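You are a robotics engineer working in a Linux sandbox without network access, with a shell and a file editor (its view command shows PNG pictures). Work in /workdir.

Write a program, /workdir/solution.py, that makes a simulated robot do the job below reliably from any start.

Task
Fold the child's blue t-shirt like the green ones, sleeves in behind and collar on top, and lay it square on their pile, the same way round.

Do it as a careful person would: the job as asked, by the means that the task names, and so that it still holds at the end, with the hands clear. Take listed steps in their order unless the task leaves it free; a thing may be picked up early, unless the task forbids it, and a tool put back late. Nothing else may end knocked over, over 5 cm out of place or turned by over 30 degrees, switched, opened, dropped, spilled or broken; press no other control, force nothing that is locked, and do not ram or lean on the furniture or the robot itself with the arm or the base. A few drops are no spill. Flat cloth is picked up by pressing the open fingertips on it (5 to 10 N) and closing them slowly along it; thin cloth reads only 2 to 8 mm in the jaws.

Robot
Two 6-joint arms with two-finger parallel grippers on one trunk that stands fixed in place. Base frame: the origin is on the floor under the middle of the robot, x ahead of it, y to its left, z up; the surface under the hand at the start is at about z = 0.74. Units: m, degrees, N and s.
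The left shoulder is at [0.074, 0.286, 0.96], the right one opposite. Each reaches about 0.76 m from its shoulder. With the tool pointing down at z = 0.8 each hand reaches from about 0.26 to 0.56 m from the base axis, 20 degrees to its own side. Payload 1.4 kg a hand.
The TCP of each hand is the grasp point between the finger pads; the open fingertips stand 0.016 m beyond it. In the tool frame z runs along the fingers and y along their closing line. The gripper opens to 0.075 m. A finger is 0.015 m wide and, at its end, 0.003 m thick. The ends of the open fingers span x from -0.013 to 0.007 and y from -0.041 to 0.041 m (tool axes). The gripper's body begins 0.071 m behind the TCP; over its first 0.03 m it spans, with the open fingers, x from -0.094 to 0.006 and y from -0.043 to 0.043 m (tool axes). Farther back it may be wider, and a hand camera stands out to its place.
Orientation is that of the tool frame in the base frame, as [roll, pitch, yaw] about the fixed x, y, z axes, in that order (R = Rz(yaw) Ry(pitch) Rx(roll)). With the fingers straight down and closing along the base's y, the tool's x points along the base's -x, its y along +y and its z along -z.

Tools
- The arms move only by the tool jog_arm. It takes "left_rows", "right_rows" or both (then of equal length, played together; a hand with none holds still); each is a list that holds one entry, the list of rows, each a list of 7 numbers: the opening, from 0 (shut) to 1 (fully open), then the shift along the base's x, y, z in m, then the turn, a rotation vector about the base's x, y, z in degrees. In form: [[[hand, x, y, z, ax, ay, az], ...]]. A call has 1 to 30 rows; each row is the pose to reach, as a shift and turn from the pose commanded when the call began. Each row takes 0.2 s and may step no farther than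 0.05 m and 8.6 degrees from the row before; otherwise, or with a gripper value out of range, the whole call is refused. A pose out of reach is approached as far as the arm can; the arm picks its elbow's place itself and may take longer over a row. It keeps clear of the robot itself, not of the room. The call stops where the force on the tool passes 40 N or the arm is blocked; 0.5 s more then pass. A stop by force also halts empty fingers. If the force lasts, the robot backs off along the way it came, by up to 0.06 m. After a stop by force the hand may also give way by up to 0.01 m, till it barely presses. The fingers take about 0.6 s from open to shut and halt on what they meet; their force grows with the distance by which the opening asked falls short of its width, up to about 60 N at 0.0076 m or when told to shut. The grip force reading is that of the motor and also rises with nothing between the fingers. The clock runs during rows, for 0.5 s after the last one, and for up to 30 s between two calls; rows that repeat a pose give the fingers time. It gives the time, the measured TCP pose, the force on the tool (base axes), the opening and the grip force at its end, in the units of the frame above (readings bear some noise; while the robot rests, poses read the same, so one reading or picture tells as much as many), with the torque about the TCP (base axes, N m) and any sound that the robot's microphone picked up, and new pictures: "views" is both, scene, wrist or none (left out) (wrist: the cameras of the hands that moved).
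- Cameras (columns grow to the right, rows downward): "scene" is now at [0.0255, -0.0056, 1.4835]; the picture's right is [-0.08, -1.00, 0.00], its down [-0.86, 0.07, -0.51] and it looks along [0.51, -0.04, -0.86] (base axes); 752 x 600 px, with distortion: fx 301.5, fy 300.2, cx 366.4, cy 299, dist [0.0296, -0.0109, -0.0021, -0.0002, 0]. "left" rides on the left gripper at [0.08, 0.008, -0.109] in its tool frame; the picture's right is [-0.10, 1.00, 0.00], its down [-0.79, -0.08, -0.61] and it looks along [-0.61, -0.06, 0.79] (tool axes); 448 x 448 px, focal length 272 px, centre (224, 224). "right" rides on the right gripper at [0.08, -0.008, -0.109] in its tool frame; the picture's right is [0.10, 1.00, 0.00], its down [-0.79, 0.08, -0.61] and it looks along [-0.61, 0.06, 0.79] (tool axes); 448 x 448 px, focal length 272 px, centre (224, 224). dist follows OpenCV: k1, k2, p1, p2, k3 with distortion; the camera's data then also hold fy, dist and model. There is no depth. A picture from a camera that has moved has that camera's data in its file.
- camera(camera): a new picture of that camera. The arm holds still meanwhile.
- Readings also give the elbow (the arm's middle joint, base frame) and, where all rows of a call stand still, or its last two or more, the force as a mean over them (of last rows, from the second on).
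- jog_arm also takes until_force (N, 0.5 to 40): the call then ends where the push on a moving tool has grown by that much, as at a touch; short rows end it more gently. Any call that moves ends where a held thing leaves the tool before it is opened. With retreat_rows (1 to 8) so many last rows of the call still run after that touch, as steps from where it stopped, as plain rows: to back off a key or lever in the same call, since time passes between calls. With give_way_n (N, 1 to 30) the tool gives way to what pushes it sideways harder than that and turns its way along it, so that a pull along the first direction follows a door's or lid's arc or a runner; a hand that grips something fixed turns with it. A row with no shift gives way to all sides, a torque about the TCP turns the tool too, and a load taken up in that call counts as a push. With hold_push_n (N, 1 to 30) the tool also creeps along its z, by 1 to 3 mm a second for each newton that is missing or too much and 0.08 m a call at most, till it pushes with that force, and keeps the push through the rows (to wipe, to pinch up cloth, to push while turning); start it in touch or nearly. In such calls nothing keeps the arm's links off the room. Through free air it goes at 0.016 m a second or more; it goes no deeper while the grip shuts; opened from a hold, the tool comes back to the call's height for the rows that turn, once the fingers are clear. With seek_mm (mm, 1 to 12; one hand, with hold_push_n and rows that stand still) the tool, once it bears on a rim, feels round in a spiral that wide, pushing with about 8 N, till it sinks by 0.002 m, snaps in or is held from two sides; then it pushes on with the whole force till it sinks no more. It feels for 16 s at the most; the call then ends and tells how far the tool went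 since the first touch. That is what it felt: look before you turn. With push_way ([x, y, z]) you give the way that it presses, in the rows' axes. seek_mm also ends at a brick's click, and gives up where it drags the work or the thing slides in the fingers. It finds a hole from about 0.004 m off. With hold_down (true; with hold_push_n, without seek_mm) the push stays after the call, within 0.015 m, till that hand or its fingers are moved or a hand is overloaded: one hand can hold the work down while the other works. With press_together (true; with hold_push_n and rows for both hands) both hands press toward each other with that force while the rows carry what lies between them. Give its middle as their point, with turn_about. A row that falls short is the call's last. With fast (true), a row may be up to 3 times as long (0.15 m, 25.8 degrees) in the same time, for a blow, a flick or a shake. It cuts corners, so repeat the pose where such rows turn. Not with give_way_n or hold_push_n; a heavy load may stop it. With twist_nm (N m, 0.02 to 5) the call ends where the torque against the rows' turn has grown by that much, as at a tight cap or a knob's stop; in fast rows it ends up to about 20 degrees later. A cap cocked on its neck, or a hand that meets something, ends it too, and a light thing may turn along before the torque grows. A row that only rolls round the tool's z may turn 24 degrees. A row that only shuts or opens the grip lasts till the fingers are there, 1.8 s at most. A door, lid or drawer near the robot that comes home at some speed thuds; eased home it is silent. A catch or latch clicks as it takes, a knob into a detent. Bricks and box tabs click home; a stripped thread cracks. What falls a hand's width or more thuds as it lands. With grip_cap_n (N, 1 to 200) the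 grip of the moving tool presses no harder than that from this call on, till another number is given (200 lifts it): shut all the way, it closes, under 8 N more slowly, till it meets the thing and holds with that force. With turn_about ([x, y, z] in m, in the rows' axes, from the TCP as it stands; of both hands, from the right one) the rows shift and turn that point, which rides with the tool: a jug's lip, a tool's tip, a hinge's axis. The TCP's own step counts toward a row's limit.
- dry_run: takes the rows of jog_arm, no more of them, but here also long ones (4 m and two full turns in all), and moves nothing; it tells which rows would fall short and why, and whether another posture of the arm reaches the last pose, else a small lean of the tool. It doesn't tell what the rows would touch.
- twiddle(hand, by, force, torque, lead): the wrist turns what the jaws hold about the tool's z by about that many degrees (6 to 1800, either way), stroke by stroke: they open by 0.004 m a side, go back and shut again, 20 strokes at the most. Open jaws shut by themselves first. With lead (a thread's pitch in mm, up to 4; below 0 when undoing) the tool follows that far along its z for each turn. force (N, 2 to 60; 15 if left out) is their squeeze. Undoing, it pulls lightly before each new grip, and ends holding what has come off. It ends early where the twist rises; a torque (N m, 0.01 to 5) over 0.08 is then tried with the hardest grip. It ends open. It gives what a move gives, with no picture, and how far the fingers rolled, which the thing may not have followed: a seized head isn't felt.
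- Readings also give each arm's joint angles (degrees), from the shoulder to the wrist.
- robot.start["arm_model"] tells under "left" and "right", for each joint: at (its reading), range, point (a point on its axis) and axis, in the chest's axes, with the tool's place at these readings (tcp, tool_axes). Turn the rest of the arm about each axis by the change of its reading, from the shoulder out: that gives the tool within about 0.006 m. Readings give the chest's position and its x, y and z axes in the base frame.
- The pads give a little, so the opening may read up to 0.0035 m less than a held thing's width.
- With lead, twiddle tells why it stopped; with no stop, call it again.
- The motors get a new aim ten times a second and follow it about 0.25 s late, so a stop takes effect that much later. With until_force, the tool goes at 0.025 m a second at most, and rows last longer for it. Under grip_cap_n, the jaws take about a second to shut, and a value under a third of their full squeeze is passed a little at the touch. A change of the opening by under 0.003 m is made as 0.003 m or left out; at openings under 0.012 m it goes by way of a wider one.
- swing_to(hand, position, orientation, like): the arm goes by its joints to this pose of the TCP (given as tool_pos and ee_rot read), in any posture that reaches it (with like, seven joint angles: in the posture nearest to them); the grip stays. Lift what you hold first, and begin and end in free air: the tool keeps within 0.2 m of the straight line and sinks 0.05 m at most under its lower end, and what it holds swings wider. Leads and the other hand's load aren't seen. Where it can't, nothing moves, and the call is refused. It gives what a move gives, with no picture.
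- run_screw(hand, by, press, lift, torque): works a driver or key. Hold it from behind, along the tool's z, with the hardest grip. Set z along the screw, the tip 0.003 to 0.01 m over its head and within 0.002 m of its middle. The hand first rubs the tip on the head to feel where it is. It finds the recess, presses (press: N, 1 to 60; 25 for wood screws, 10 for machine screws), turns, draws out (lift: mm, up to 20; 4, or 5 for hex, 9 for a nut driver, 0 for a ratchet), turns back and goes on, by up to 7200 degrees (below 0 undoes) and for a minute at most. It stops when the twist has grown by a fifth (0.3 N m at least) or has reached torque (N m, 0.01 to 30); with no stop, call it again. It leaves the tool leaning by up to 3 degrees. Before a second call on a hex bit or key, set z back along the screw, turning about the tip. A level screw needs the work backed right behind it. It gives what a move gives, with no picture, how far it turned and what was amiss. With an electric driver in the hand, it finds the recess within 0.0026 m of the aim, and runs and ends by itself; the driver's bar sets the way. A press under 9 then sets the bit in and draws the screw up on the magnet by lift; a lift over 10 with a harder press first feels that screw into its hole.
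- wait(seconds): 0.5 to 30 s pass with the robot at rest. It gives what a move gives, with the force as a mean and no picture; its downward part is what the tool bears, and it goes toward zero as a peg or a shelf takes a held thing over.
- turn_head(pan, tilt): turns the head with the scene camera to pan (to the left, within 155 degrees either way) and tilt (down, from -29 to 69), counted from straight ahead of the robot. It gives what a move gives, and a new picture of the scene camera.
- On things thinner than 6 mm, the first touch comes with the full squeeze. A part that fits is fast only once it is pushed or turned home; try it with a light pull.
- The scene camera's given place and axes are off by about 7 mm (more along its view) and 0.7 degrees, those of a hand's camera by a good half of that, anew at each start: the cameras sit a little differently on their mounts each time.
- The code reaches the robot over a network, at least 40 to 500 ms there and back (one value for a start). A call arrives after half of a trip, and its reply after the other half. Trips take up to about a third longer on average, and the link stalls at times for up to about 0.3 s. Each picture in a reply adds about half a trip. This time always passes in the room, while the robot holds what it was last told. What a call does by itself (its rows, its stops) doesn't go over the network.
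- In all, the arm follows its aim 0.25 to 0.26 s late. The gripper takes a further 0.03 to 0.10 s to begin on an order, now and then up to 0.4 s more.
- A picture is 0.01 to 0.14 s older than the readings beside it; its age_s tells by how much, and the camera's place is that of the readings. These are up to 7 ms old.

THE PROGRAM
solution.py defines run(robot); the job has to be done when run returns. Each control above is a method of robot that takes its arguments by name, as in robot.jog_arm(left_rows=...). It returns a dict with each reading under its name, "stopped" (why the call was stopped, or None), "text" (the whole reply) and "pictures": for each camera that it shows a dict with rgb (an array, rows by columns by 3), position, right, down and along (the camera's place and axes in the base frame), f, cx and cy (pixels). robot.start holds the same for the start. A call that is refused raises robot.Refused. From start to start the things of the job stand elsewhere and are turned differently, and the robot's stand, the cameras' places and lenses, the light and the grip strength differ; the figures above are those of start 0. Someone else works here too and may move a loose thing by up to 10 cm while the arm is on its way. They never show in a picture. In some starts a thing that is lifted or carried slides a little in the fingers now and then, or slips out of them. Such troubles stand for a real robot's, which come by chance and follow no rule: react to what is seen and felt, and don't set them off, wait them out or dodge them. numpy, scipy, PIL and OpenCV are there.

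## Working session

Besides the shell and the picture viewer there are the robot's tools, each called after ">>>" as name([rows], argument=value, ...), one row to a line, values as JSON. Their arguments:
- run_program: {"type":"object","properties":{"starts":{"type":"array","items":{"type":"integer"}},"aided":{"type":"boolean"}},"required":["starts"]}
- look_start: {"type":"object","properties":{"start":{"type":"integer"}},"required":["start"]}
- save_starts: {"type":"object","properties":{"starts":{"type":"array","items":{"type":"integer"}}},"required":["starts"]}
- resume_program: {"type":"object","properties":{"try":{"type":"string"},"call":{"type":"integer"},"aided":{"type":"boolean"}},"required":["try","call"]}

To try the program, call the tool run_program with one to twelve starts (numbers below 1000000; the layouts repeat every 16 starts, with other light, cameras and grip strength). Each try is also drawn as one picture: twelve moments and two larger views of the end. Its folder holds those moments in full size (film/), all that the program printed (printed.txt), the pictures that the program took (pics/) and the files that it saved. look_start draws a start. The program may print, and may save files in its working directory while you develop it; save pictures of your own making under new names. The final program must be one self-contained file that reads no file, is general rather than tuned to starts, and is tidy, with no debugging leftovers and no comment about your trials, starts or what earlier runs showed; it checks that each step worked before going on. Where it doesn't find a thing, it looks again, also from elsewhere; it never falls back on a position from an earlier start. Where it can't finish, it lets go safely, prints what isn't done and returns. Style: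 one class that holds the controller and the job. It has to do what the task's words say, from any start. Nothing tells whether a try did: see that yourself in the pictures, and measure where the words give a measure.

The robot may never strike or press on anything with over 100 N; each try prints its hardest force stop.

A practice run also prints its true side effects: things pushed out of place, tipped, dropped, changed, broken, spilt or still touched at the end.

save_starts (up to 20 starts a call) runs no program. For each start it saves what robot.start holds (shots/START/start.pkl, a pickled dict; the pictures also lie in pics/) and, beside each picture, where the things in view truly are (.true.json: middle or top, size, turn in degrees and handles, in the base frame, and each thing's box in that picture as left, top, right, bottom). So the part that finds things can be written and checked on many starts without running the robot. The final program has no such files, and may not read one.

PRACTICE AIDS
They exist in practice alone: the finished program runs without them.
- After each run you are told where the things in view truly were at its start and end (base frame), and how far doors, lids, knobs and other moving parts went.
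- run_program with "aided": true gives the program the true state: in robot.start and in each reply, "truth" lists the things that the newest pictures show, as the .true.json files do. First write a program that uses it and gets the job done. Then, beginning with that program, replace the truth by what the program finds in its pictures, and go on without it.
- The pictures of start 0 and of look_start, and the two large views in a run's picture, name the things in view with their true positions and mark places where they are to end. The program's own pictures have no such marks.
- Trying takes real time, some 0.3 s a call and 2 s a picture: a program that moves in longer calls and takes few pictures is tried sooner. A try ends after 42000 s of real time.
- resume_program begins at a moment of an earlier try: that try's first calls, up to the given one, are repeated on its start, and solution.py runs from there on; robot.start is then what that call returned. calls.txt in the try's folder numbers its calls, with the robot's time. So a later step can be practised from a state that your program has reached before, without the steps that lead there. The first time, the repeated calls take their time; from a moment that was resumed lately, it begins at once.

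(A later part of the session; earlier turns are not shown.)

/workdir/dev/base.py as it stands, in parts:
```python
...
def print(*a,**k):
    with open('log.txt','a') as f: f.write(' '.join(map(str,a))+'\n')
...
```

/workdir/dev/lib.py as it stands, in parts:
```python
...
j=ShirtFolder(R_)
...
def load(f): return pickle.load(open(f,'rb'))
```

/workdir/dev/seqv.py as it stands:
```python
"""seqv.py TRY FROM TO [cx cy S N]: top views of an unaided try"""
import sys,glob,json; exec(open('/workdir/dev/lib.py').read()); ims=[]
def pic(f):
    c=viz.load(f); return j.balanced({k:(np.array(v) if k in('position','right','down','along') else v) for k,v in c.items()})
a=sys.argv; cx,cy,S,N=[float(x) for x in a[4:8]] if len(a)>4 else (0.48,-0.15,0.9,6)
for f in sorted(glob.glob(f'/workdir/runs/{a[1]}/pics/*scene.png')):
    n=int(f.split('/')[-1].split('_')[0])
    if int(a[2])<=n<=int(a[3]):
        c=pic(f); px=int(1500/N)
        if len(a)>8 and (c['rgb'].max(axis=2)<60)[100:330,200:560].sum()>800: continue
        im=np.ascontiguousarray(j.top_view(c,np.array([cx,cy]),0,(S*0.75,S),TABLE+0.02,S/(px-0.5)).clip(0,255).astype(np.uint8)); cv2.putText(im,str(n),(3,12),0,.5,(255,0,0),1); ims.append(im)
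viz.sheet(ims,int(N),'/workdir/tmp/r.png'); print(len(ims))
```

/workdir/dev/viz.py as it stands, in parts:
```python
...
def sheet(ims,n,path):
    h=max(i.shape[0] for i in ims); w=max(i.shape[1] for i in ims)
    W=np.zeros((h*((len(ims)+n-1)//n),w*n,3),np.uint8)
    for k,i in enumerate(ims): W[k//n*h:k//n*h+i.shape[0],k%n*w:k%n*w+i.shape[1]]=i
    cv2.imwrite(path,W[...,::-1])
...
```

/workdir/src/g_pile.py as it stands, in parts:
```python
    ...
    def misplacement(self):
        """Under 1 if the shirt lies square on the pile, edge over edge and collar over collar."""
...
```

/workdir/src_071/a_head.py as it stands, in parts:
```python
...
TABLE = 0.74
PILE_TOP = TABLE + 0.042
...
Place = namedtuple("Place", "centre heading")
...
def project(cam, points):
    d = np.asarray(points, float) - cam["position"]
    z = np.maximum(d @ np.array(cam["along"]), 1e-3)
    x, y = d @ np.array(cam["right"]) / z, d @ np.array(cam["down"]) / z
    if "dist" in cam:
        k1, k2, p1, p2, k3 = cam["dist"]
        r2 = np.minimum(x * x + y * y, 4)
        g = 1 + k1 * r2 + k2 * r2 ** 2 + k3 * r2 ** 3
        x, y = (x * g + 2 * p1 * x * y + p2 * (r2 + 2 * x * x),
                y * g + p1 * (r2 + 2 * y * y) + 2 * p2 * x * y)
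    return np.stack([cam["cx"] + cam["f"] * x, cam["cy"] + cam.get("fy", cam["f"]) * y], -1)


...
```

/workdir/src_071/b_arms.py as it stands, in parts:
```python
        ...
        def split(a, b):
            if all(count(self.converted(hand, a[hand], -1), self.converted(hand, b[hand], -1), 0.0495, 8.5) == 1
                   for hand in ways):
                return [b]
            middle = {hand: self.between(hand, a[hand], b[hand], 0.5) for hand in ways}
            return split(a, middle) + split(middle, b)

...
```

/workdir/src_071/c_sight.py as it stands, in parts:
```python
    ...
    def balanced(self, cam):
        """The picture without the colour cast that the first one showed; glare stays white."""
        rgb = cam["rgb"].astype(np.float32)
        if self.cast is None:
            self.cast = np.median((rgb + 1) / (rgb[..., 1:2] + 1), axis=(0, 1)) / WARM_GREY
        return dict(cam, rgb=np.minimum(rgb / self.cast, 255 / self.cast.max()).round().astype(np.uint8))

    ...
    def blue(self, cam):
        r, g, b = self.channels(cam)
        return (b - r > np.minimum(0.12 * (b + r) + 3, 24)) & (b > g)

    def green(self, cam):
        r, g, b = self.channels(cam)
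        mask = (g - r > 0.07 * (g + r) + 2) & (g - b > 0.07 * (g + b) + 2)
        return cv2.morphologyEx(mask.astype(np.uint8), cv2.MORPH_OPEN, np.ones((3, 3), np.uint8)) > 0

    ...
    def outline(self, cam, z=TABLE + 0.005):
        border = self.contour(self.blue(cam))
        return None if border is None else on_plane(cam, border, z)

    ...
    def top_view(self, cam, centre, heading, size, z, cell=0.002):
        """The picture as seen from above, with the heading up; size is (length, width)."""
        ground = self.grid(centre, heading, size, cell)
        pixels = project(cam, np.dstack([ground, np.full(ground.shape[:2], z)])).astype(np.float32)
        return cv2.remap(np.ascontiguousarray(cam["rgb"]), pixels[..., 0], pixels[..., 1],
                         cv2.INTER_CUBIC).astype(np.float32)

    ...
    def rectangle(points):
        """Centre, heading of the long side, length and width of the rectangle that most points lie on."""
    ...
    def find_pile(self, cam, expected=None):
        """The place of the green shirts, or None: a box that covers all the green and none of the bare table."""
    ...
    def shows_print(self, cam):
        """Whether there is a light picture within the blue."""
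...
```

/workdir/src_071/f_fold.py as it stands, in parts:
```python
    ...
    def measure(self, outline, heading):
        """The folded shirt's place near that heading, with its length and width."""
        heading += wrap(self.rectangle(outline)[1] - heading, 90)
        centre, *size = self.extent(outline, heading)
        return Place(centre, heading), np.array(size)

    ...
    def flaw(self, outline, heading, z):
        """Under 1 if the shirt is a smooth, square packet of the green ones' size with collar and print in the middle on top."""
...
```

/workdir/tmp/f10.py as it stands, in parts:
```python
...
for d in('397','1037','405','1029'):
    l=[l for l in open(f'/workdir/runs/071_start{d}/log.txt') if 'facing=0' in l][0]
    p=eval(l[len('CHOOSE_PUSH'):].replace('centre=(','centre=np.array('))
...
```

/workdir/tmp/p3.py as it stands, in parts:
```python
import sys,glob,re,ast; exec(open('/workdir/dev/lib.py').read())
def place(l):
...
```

```bash
cd /workdir; cat src/e_spread.py; ls runs/072_start1051/pics | head -5;  ls runs/072_start1051/pics | wc -l; cat > dev/story.py <<'E'
"""story.py TRY: flat / strip / packet / stacked views of all attempts of an unaided try"""
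import sys,glob,json; exec(open('/workdir/dev/lib.py').read()); ims=[]
def pic(f):
    c=viz.load(f); return j.balanced({k:(np.array(v) if k in('position','right','down','along') else v) for k,v in c.items()})
for T in sys.argv[1:]:
    d='/workdir/runs/'+T; F=sorted(glob.glob(d+'/pics/*scene.png'),key=lambda f:int(f.split('/')[-1].split('_')[0])); j.cast=None; pic(F[1])
    P=[(f,c,(c['rgb'].max(axis=2)<60)[100:310,200:560].sum()) for f in F[20:] for c in [pic(f)]]
    last=None
    for f,c,dark in P:
        dark=((c['rgb'].max(axis=2)<75)&~j.green(c)&~j.blue(c))[100:310,200:560].sum()
        O=j.outline(c)
        if O is None or dark>900+min(((p[1]['rgb'].max(axis=2)<75)&~j.green(p[1])&~j.blue(p[1]))[100:310,200:560].sum() for p in P[-1:]): continue
        ctr,h,L,W=j.rectangle(O); near=(cv2.dilate(np.uint8(j.blue(c)),np.ones((5,5)))>0)&j.green(c); A=cv2.contourArea(np.float32(O))
        k='flat' if L>0.38 and W>0.26 and A>0.125 else 'strip' if L>0.38 and W<0.22 and A>0.85*L*W and not j.shows_print(c) else ('packet' if near.sum()<20 else 'on') if L<0.3 and W>0.14 and j.shows_print(c) else None
        if k and k!=last:
            z,S={'flat':(TABLE+.005,.55),'strip':(TABLE+.008,.55),'packet':(TABLE+.018,.33),'on':(PILE_TOP+.012,.33)}[k]
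            O=j.outline(c,z); ctr=(O.min(0)+O.max(0))/2; j.cam=c; hd=-78*np.clip(ctr[1],-0.35,0.27) if abs(ctr[1])>0.1 else 0
            im=np.ascontiguousarray(j.top_view(c,ctr,0,(S,S),z,S/249.5).clip(0,255).astype(np.uint8)); t=f.split('/')[-1][:3]+k
            if k in('packet','on'): t+=' %.2f '%j.flaw(O,hd,TABLE if k=='packet' else PILE_TOP)+'%dx%d'%tuple(j.measure(O,hd)[1]*1000)
            cv2.putText(im,t,(3,12),0,.5,(255,0,0),1); ims.append(im); last=k
viz.sheet(ims,6,'/workdir/tmp/r.png'); print(len(ims))
E
python dev/story.py 072_start1051
```

```text
    # ---------------------------------------------------------------- spreading the shirt out

    def choose_workplace(self):
        """Where the flat shirt's collar belongs: as near the middle as the table allows, its hem toward both hands."""
        for aside in np.copysign(np.arange(0, 0.37, 0.01), self.table[0]):
            self.origin, self.heading = np.array([0.29 + 0.09 * abs(aside), aside]), -78 * aside
            self.origin[0] += max(0.02 - self.room(self.origin), 0)
            if all(self.room(self.spot(*p)) > -0.012 for p in PATTERN - [PATTERN[0, 0], 0]):
                break
        self.front = np.clip(self.origin, [0, -0.15], [1, 0.15])

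    def spot(self, along, across=0.0):
        """A place on the table, counted from where the collar of the flat shirt belongs."""
        return self.origin + along * unit(self.heading) + across * unit(self.heading + 90)

    def room(self, p):
        """How far a place lies inside the table's near edge."""
        return p @ unit(self.table[0]) - self.table[1]

    def both(self, stages, splay=45, lean=0):
        """Ways for two hands from (middle, height, bearing from right to left, gap) for each stage.

        With no splay the hands head toward each other; it turns them away from the robot.
        """
        ways = {hand: [] for hand in HANDS}
        for (middle, z, line, gap), hand in itertools.product(stages, HANDS):
            tip = at(middle + SIDE[hand] * gap / 2 * unit(line), z)
            own = self.azimuth(hand, tip)
            heading = own + np.clip(wrap(line - 90 - SIDE[hand] * (90 - splay) - own), -105, 105)
            ways[hand].append((tip, self.leant(hand, tip, tool(heading, lean))))
        return ways

    def misses_at(self, p):
        """How often a pinch near that place has missed since the shirt last hung."""
        return sum(norm(p[:2] - q) < 0.05 for q in self.missed)

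    def pinching_place(self, hand, outline, corner, window=0.08):
        """A place just inside the corner, deeper after a miss, or as near to it as hand and table reach; or None."""
        misses = self.misses_at(corner[0])
        wanted = corner[0] - (0.011 + 0.012 * misses) * unit(corner[1])
        places = self.grid(wanted, 0, (window, window), 0.002).reshape(-1, 2)
        inset = -self.distance_field(outline, 0.002)(places @ [1, 1j])
        fit = ((inset > 0.003 + 0.008 * misses) & (norm(places - ARM_BASE[hand]) < REACH) & (self.room(places) > 0.012)
               & ~self.covers_pile(places, 0.03))
        return places[fit][np.argmin((norm(places - wanted) + 0.5 * inset)[fit])] if fit.any() and misses < 3 else None

    def plan_hold(self, outline, left, right):
        """Pinching poses at two corners, the way from there up to the hang, and its gap; or None."""
        places = {hand: self.pinching_place(hand, outline, corner) for hand, corner in zip(HANDS, (left, right))}
        if any(p is None for p in places.values()):
            return None
        line = 90 + wrap(bearing(places["left"] - places["right"]) - 90)
        if abs(line - 90 + self.heading) > 115:
            return None
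        # A hand that heads away from the other one would twist its corner on the way up.
        options = [self.grips(hand, places[hand], inward + wrap(outward + 90 - inward, 180), 1.1)
                   for hand, (_, outward), inward in zip(HANDS, (left, right), (line - 170, line - 10))]
        start, gap = (places["left"] + places["right"]) / 2, max(norm(places["left"] - places["right"]), 0.16)
        lift = self.both([(start + (self.front + [0.08, 0] - start) * share, z, line + (90 - line) * share, gap)
                          for share, z in ((0.4, 0.92), (0.8, 1.05), (1, HANG))])
        tries = 0
        for pair in sorted(itertools.product(*options), key=lambda pair: pair[0][0] + pair[1][0]):
            poses = {hand: pose for hand, (_, pose) in zip(HANDS, pair)}
            if self.clearance(poses) < 0.006 + 0.004 * tries:
                continue
            up = {hand: [(tip + 0.06 * UP, frame)] + lift[hand] for hand, (tip, frame) in poses.items()}
            if self.can_pinch(poses, up):
                return poses, up, gap
            tries += 1
            if tries == 8:
                break
        return None

    def tighten(self, stage, gap):
        """Moves the hands apart till the cloth holds them back; gives the gap at which it is just taut."""
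        while gap < 0.54:
            gap += 0.035
            if not self.carry(self.both([(*stage, gap)])):
                return None
            measured = norm(self.tip("left")[:2] - self.tip("right")[:2])
            if gap - measured > 0.006:
                return measured - 0.35 * (gap - measured) - 0.006
        return gap

    def put_down(self):
        """Lays whatever the hands still hold on the middle of the table and lets go."""
        idle = [hand for hand in HANDS if not self.holds(hand)]
        busy = [hand for hand in HANDS if hand not in idle]
        if idle:
            self.move({hand: [(self.aim[hand][0] + 0.01 * UP, self.aim[hand][1], 0.5, 3)] for hand in idle})
            self.rest(*idle)
        if len(busy) == 2:
            gap = max(0.16, norm(self.tip("left") - self.tip("right")) - 0.03)
            if min(self.tip(hand)[2] for hand in HANDS) > 0.85:
                self.move(self.both([(self.front + [0.3, 0], TABLE + 0.03, 90, gap)]))
        elif busy and self.tip(busy[0])[2] > 0.85:
            hand = busy[0]
            stages = [at(self.front + [0.12, -0.1 * SIDE[hand]], 1.1),
                      at(self.front + [0.22, 0.18 * SIDE[hand]], TABLE + 0.03)]
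            self.move({hand: [(tip, tool(self.azimuth(hand, tip))) for tip in stages]})
        if busy:
            self.let_go({hand: np.zeros(2) for hand in busy}, 0.5)

    def hang(self, poses, up, gap):
        """Hangs the shirt taut between the hands; gives their gap, or None with the hands empty."""
        misses = max(self.misses_at(tip) for tip, _ in poses.values())
        if (self.pinch(poses, min(0.5 + 0.15 * misses, 0.8), min(5 + misses, 7)) and self.carry(up)
                and (gap := self.tighten((self.front + [0.08, 0], HANG, 90), gap - 0.01))):
            self.missed = []
            return gap
        self.missed += [poses[hand][0][:2] for hand in HANDS if not self.holds(hand)]
        return self.put_down()

    def lay_away(self, gap):
        """Lowers the hanging shirt near the table's edge and draws it out, so that its near side ends on top."""
        near = max(-0.08, 0.19 - min(self.spot(0, side * gap / 2)[0] for side in (1, -1)))
        stages = [(near, HANG), (near, 1.13), (0.12 + 0.4 * near, 0.99), (0.26, 0.855), (0.365, 0.78), (0.4, TABLE + 0.018)]
        if not self.carry(self.both([(self.spot(along), z, self.heading + 90, gap) for along, z in stages]), 0.04):
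            return self.put_down()
        self.let_go({hand: 0.028 * unit(self.heading + 50 * SIDE[hand]) for hand in HANDS})
        return True

    def lay_turned(self, gap):
        """Lays the shirt down a quarter turn round, so that the hands can change over."""
        side = -1 if self.front[1] < -0.05 else 1
        (near, far), base = HANDS[::side], np.array([0.29, self.front[1]])
        stages = [(0.13, 0.08, 1.14, 35), (0.16, 0.19, 1.04, 58), (0.175, 0.11, 0.88, 68), (0.18, 0.02, TABLE + 0.022, 75)]
        if not self.carry(self.both([(base + [x, side * y], z, 90 + side * twist, gap)
                                     for x, y, z, twist in stages], 70), 0.04):
            return self.put_down()
        self.let_go({far: 0.025 * unit(-45 * side)})
        tip, frame = self.aim[near]
        end = tip[:2] + 0.12 * unit(-87 * side)
        self.move({near: [(at(end + [1.4 * max(0.035 - self.room(end), 0), 0], tip[2]), frame)]}, 0.04)
        self.let_go({near: 0.025 * unit(-115 * side)})
        return True

    def drag_in(self, outline):
        """Draws the shirt by one hand off the pile, or to where both can reach it."""
        places = [(p - 0.03 * unit(outward), PILE_TOP, outward)
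                  for p, outward in self.corners(self.outline(self.cam, PILE_TOP + 0.012)) if self.covers_pile(p, 0.01)]
        places += [(p - 0.02 * unit(outward), TABLE, outward)
                   for p, outward in self.corners(outline) if not self.covers_pile(p, 0.06)]
        for k, hand in itertools.product(self.random.permutation(len(places)), self.random.permutation(HANDS)):
            p, z, outward = places[k]
            for _, (_, frame) in self.grips(hand, p, outward + 90, 0)[:1]:
                pose = {hand: (at(p, z), frame)}
                up = {hand: [(at(p, z + 0.1), frame), (at(self.front + [0.12, 0], 1.1), tool(-40 * SIDE[hand]))]}
                if self.room(p) > 0.012 and self.can_pinch(pose, up):
                    if self.pinch(pose, 0.6) and self.move(up):
                        self.missed = []
                    return self.put_down()
        return None

    def turn_over(self, outline, state, whim):
        """Hangs the shirt from its best two corners and lays it down again; gives the new state.

        That is "laid" when it was laid from its hem with the back up, and "turned" when the hands have to change over.
        """
        self.cargo = None
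        if self.covers_pile(outline, -0.02).any():
            return self.drag_in(outline)

        def holds():
            if state == "turned" and (corners := self.corners(outline)):
                places = [self.released[OTHER[hand]] for hand in HANDS]
                pair = [min(corners, key=lambda corner: norm(corner[0] - p)) for p in places]
                if all(norm(corner[0] - p) < 0.07 for corner, p in zip(pair, places)):
                    yield 1.0, pair
            for (hem, pair), way in itertools.product(self.holds_to_try(outline, state == "laid", whim)[:8], (1, -1)):
                yield hem, sorted(pair, key=lambda corner: -way * corner[0][1])

        for hem, pair in holds():
            if plan := self.plan_hold(outline, *pair):
                break
        else:
            return self.drag_in(outline)
        if not (gap := self.hang(*plan)):
            return None
        if hem < 0.3 or not 0.2 < gap < 0.33:
            self.lay_away(gap)
        elif self.shows_print(self.look()):
            return "turned" if self.lay_turned(gap) else None
        elif self.lay_away(gap):
            return "laid"
        return None
000_left.json
000_left.png
000_right.json
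000_right.png
000_scene.json
520
19
```

View /workdir/tmp/r.png

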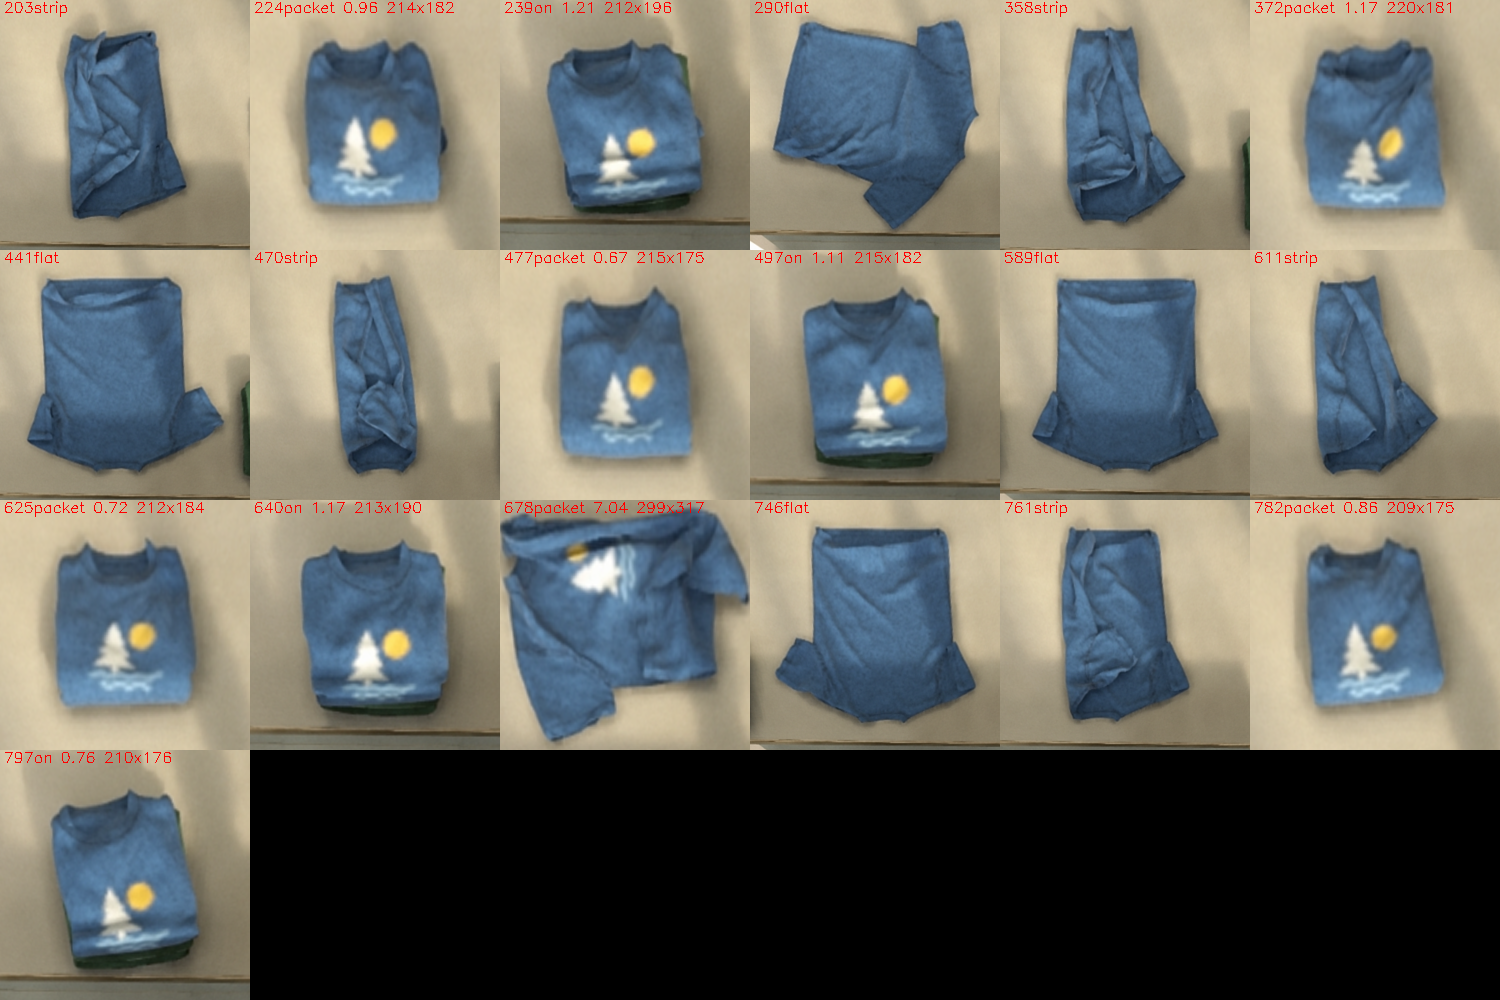

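```bash
cd /workdir; cat dev/lib.py; python - <<'E'
s=open('dev/story.py').read()
s=s.replace("for T in sys.argv[1:]:","""import builtins
def spy(*a,**k):
    if sys._getframe(1).f_code.co_name in('flaw','misplacement') and len(a)>=4: print('     ',sys._getframe(1).f_code.co_name,np.round(a,2))
    return builtins.max(*a,**k)
type(j).flaw.__globals__['max']=spy
for T in sys.argv[1:]:""")
s=s.replace("            cv2.putText(im,t","""            if k=='on':
                P2=j.find_pile(prev,Place(ctr,hd))
                if P2: j.pile=P2; j.misplacement()
            print(T,t); cv2.putText(im,t""")
s=s.replace("ims.append(im); last=k\n","ims.append(im); last=k\n        if k=='packet': prev=c\n")
open('dev/story.py','w').write(s)
E
python dev/story.py 072_start1051 | grep -v "flat\|strip";  python dev/story.py 072_start1052 072_start1061 | grep -v "flat\|strip"
```

```text
import sys,glob,pickle,numpy as np,cv2
sys.path.insert(0,'/workdir/dev'); import viz
exec(''.join(open(f).read() for f in sorted(glob.glob('/workdir/src/[a-y]_*.py'))))
np.set_printoptions(precision=3,suppress=True,linewidth=160)
class R_: start=pickle.load(open('/workdir/shots/0/start.pkl','rb'))
j=ShirtFolder(R_)
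import __main__; __main__.Pile=namedtuple("Pile","centre heading length width"); __main__.Place=Place
def load(f): return pickle.load(open(f,'rb'))
      flaw [0.4  0.55 0.6  0.09 0.18 0.96]
072_start1051 224packet 0.96 214x182
      flaw [0.42 0.71 0.67 0.65 0.06 1.21]
      misplacement [0.77 0.62 0.4  1.33]
072_start1051 239on 1.21 212x196
      flaw [0.34 0.43 0.69 0.78 0.24 1.17]
072_start1051 372packet 1.17 220x181
      flaw [0.66 0.24 0.67 0.17 0.35 0.62]
072_start1051 477packet 0.67 215x175
      flaw [0.4  0.35 0.5  0.   0.42 1.11]
      misplacement [0.17 0.32 0.61 0.52]
072_start1051 497on 1.11 215x182
      flaw [0.64 0.4  0.64 0.17 0.36 0.72]
072_start1051 625packet 0.72 212x184
      flaw [0.46 0.27 0.51 0.09 0.33 1.17]
      misplacement [0.48 0.42 0.56 0.67]
072_start1051 640on 1.17 213x190
      flaw [7.04 1.82 1.5  0.35 1.72 1.71]
072_start1051 678packet 7.04 299x317
      flaw [0.86 0.57 0.76 0.52 0.11 0.74]
072_start1051 782packet 0.86 209x175
      flaw [0.67 0.37 0.53 0.61 0.   0.76]
      misplacement [-0.22  0.44  0.13  0.76]
072_start1051 797on 0.76 210x176
19
      flaw [0.46 0.37 0.83 0.91 0.2  0.42]
072_start1052 156packet 0.91 220x182
      flaw [0.84 0.23 0.47 1.04 0.15 0.8 ]
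      misplacement [-0.02  0.59  0.02  1.1 ]
072_start1052 173on 1.04 207x183
      flaw [1.5  1.18 1.33 0.28 0.95 0.91]
072_start1052 202packet 1.50 217x220
      flaw [0.36 0.31 0.83 1.04 0.12 0.49]
072_start1052 295packet 1.04 221x181
      flaw [0.05 0.48 0.68 0.85 0.04 0.73]
      misplacement [0.45 0.14 0.47 0.95]
072_start1052 310on 0.85 221x187
      flaw [0.25 0.47 0.86 0.74 0.86 0.64]
072_start1052 423packet 0.86 225x186
      flaw [0.18 0.33 0.63 0.65 0.86 0.65]
      misplacement [0.27 0.2  0.21 1.  ]
072_start1052 439on 0.86 222x192
      flaw [0.51 0.31 0.58 0.87 0.16 0.49]
072_start1052 550packet 0.87 212x179
      flaw [0.22 0.33 0.61 0.83 0.29 0.61]
      misplacement [0.42 0.27 0.11 0.71]
072_start1052 565on 0.83 218x187
      flaw [0.31 1.4  1.15 0.96 0.73 1.52]
072_start1061 187packet 1.52 229x206
      flaw [0.38 0.83 0.99 0.65 0.35 1.33]
072_start1061 303packet 1.33 219x199
      flaw [0.6  0.54 0.93 0.83 0.69 1.45]
072_start1061 460packet 1.45 224x206
      flaw [0.54 0.46 0.73 0.13 0.44 1.14]
072_start1061 562packet 1.14 225x204
      flaw [0.5  0.37 0.64 0.7  1.   1.02]
072_start1061 598on 1.02 222x206
      flaw [0.21 0.46 0.59 0.13 0.31 1.01]
072_start1061 724packet 1.01 225x192
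      flaw [0.42 0.25 0.47 0.09 0.06 1.06]
      misplacement [ 0.99 -0.14  0.89  0.71]
072_start1061 740on 1.06 227x193
34
```

View /workdir/tmp/r.png

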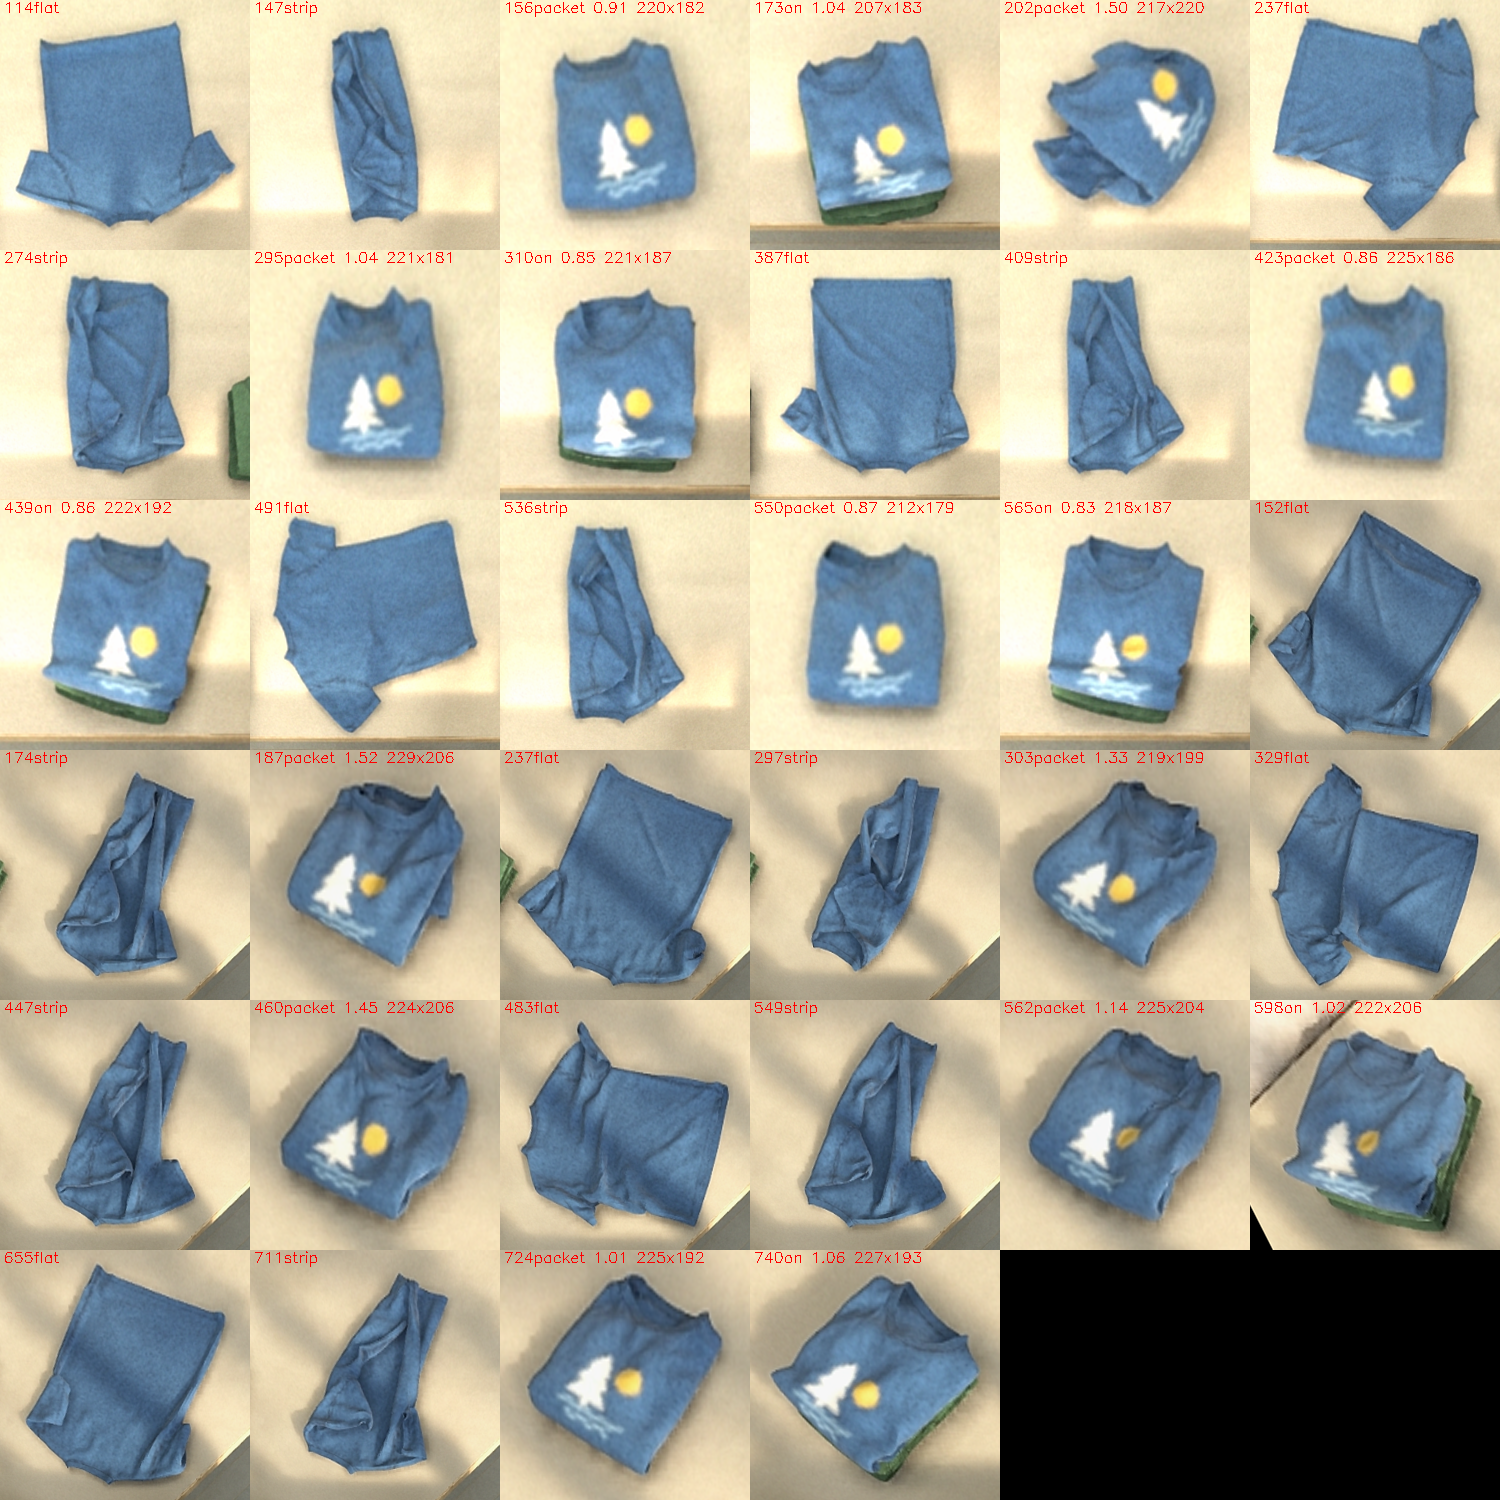

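```bash
cd /workdir; tail -75 runs/072_start1049/calls.txt | awk '{printf "%s:%s ",$1,substr($4,1,3)}'; echo; python dev/seqv.py 072_start1049 255 331 0.42 -0.2 0.75 6
```

```text
257:jog 258:jog 259:cam 260:jog 261:jog 262:cam 263:cam 264:dry 265:jog 266:cam 267:jog 268:jog 269:jog 270:cam 271:dry 272:jog 273:cam 274:jog 275:jog 276:jog 277:cam 278:dry 279:jog 280:cam 281:jog 282:jog 283:jog 284:cam 285:dry 286:jog 287:cam 288:jog 289:jog 290:jog 291:cam 292:jog 293:jog 294:cam 295:jog 296:jog 297:jog 298:cam 299:cam 300:cam 301:jog 302:cam 303:jog 304:jog 305:jog 306:cam 307:cam 308:jog 309:cam 310:jog 311:jog 312:jog 313:cam 314:cam 315:cam 316:dry 317:jog 318:cam 319:jog 320:jog 321:jog 322:jog 323:jog 324:jog 325:jog 326:jog 327:jog 328:jog 329:jog 330:cam 331:cam 
26
```

View /workdir/tmp/r.png

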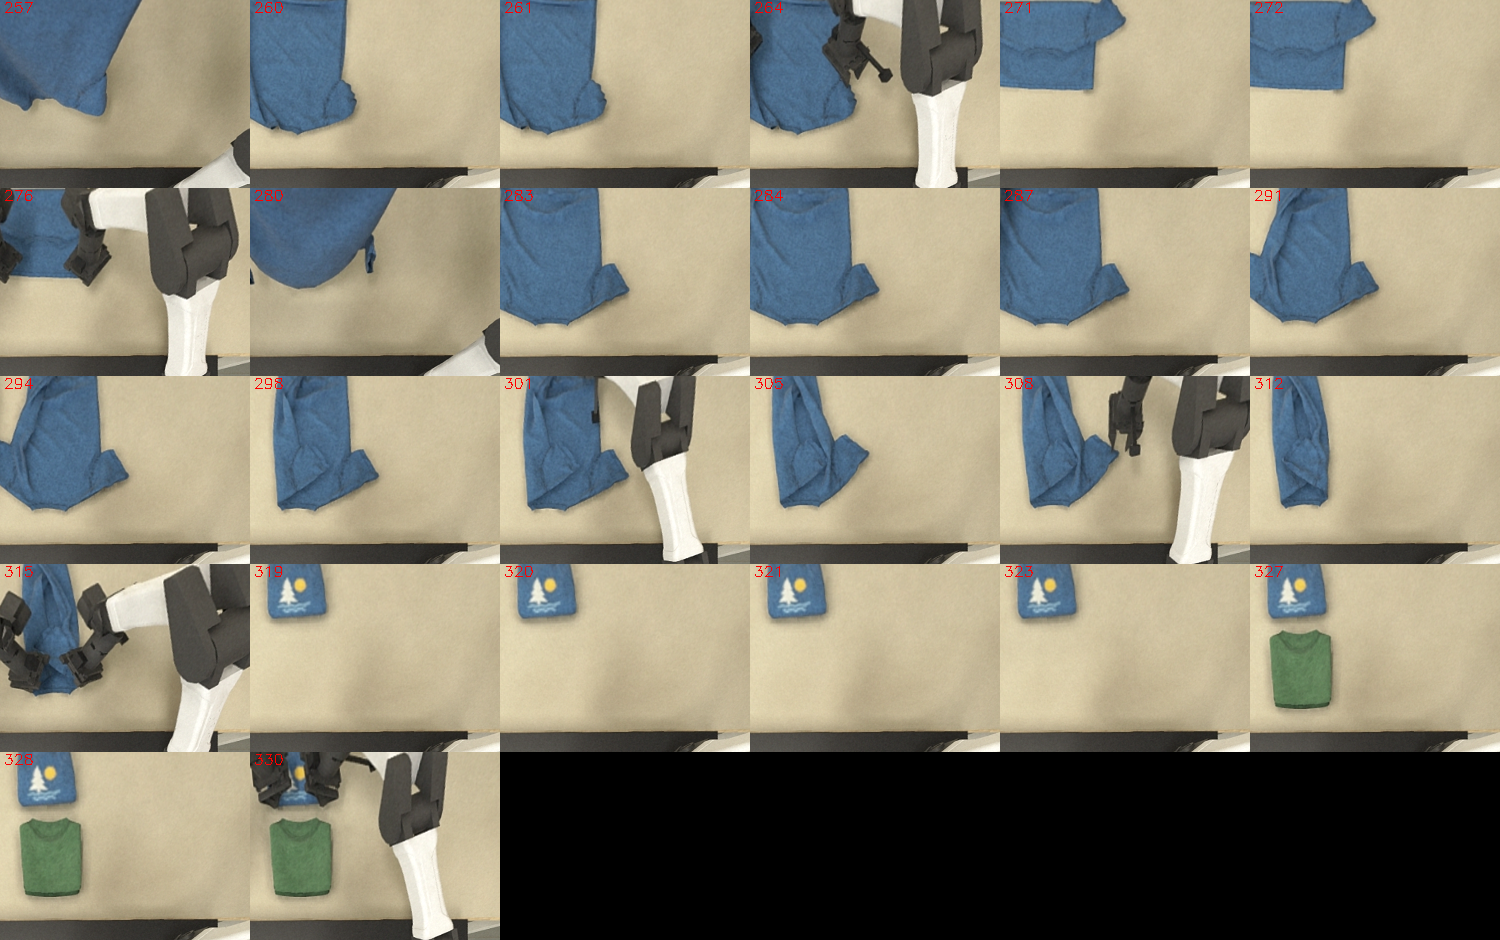

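```bash
cd /workdir; python dev/seqv.py 072_start1049 327 400 0.42 -0.17 0.75 3
```

```text
9
```

View /workdir/tmp/r.png

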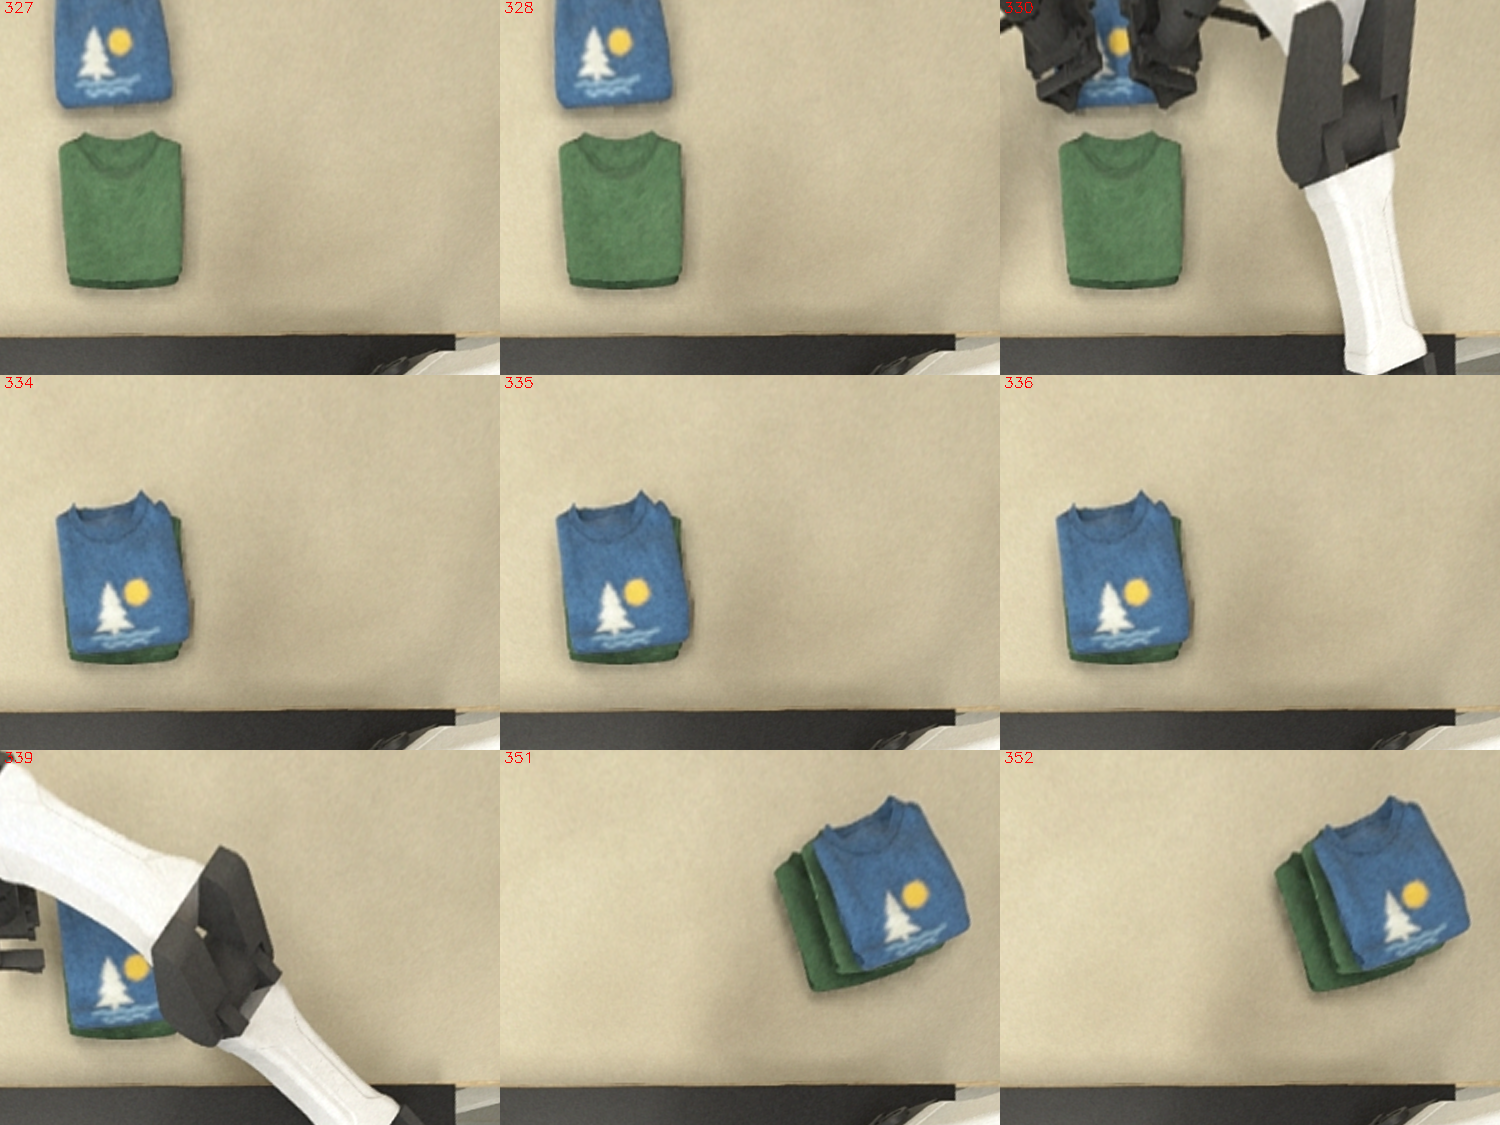

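View /workdir/runs/072_start1049/film.png

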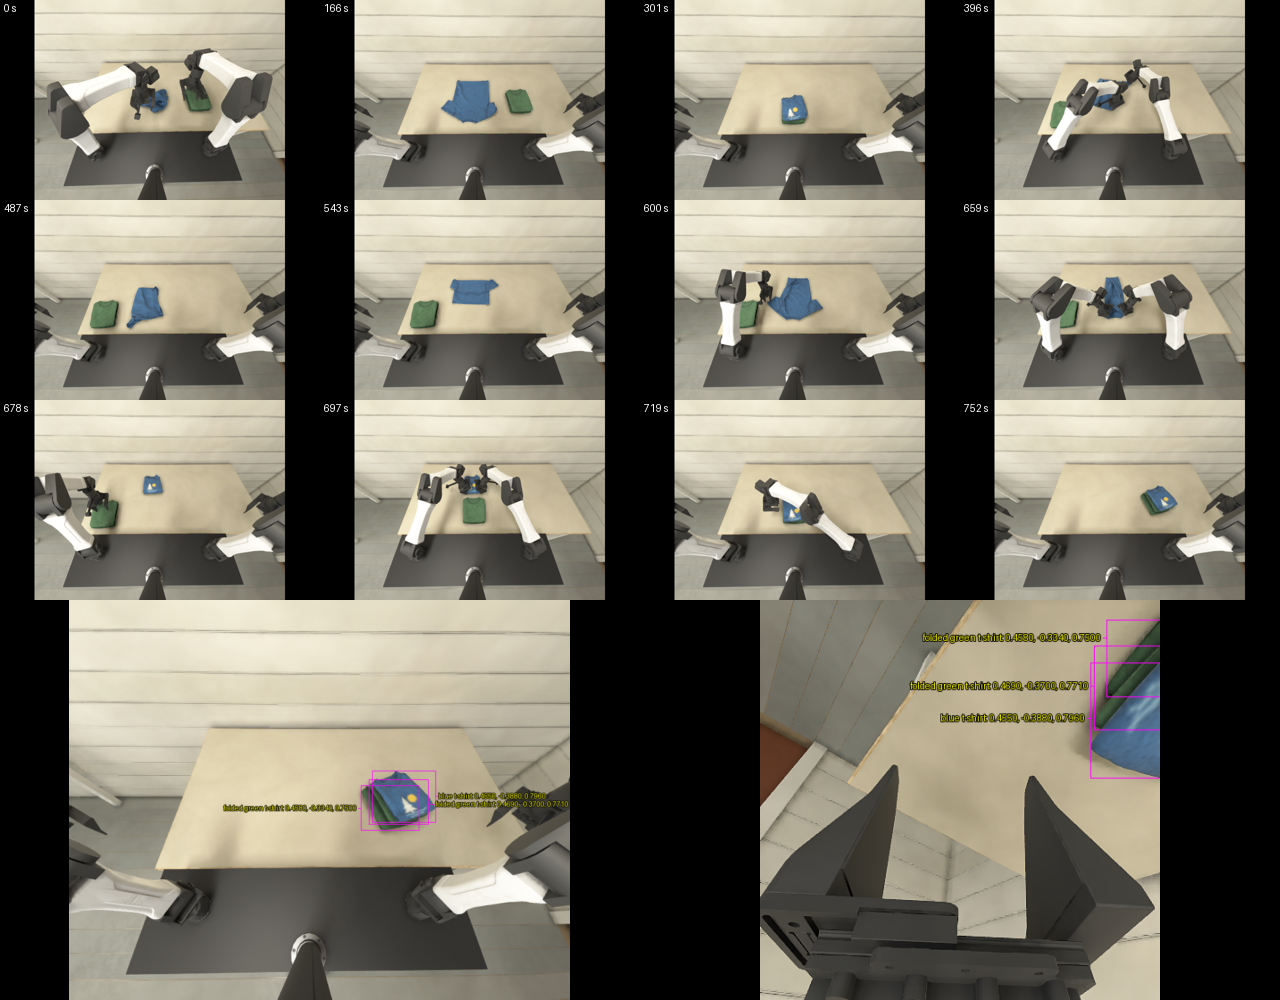

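```bash
cd /workdir; cat dev/mk2.py; cat dev/spy.py 2>/dev/null | head -80; ls dev
```

```text
"""mk2.py EXPERIMENT [TRY CALL]: builds solution.py from src + devtools + experiment"""
import sys,glob,pickle,os,numpy as np
src=''.join(open(f).read() for f in sorted(glob.glob('/workdir/src/[a-y]_*.py'))); head=''
if len(sys.argv)>2:
    tr,call=sys.argv[2:4]; D=f'/workdir/runs/{tr}/'
    t=[float(l.split()[1]) for l in open(D+'calls.txt') if l.split()[0]==call][0]
    if os.path.exists(D+'state.pkl'):
        S=[]; f=open(D+'state.pkl','rb')
        while f.peek(1): S.append(pickle.load(f))
        ts=max(s[0] for s in S if s[0]<=t+0.06); d=[s for s in S if s[0]==ts][-1][1]
    else:
        st=min((eval(l) for l in open(D+'state.txt')),key=lambda s:abs(s['t']-t)); ts=st['t']
        d=dict(aim={h:tuple(map(np.array,v)) for h,v in st['cmd'].items()},opening=st['open'],camera_error=np.array(st['fix']),tip_offset={h:np.array(v) for h,v in st['off'].items()})
    print('resume',t,ts); head=f'STATE={pickle.dumps(d).hex()!r}\n'
open('/workdir/solution.py','w').write(head+src+open('/workdir/dev/devtools.py').read()+open('/workdir/dev/'+sys.argv[1]).read())
_e.py
after.py
base.py
big.py
brief.sh
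cal1.py
cal2.py
cal3.py
cal4.py
cal5.py
cal6.py
cal7.py
cal8.py
cal9.py
chk.py
chk2.py
chk3.py
chk4.py
chk5.py
chk6.py
chk7.py
chk8.py
contact.py
devtools.py
drift.py
e1.py
e10.py
e11.py
e12.py
e13.py
e14.py
e15.py
e16.py
e2.py
e3.py
e4.py
e5.py
e6.py
e7.py
e8.py
e9.py
ed.py
end.py
f1.py
f2.py
f3.py
f4.py
f5.py
f6.py
f7.py
f8.py
final.py
fit1.py
fl.py
flat.py
flat2.py
flatparts.py
follow.py
follow2.py
g0.py
g1.py
g2.py
g3.py
hangs.py
hdr.py
heads.py
judge.py
kin.py
laid.py
lanes.py
len.py
lib.py
lib_old.py
mis.py
mk.py
mk2.py
mock.py
neat.py
off.py
ov.py
packets.py
parts.py
pb.py
persp.py
pf.py
pile4.py
pile5.py
pile6.py
pile7.py
pileset.py
pm.py
pr.py
pr2.py
pr3.py
pushes.py
pushes2.py
routes.py
samples.py
seq.sh
seqv.py
sh.py
shear.py
size.py
sleeve.py
slide.py
stages.py
states.py
story.py
strip.py
strips.py
swap.py
t1.py
t2.py
tab.py
tr.py
truth066.txt
truth068.txt
truth069.txt
truth072.txt
tuck.py
tuck2.py
turns.py
u1.py
u2.py
u3.py
u4.py
u5.py
u6.py
u7.py
u8.py
u9.py
u9f.py
v1.py
v2.py
v3.py
v4.py
viz.py
vp.py
vp2.py
w1.py
w1gen.py
w2.py
w2.sh
w3.py
w_exp.py
wr.py
x1.py
x2.py
x3.py
y1.py
y2.py
```

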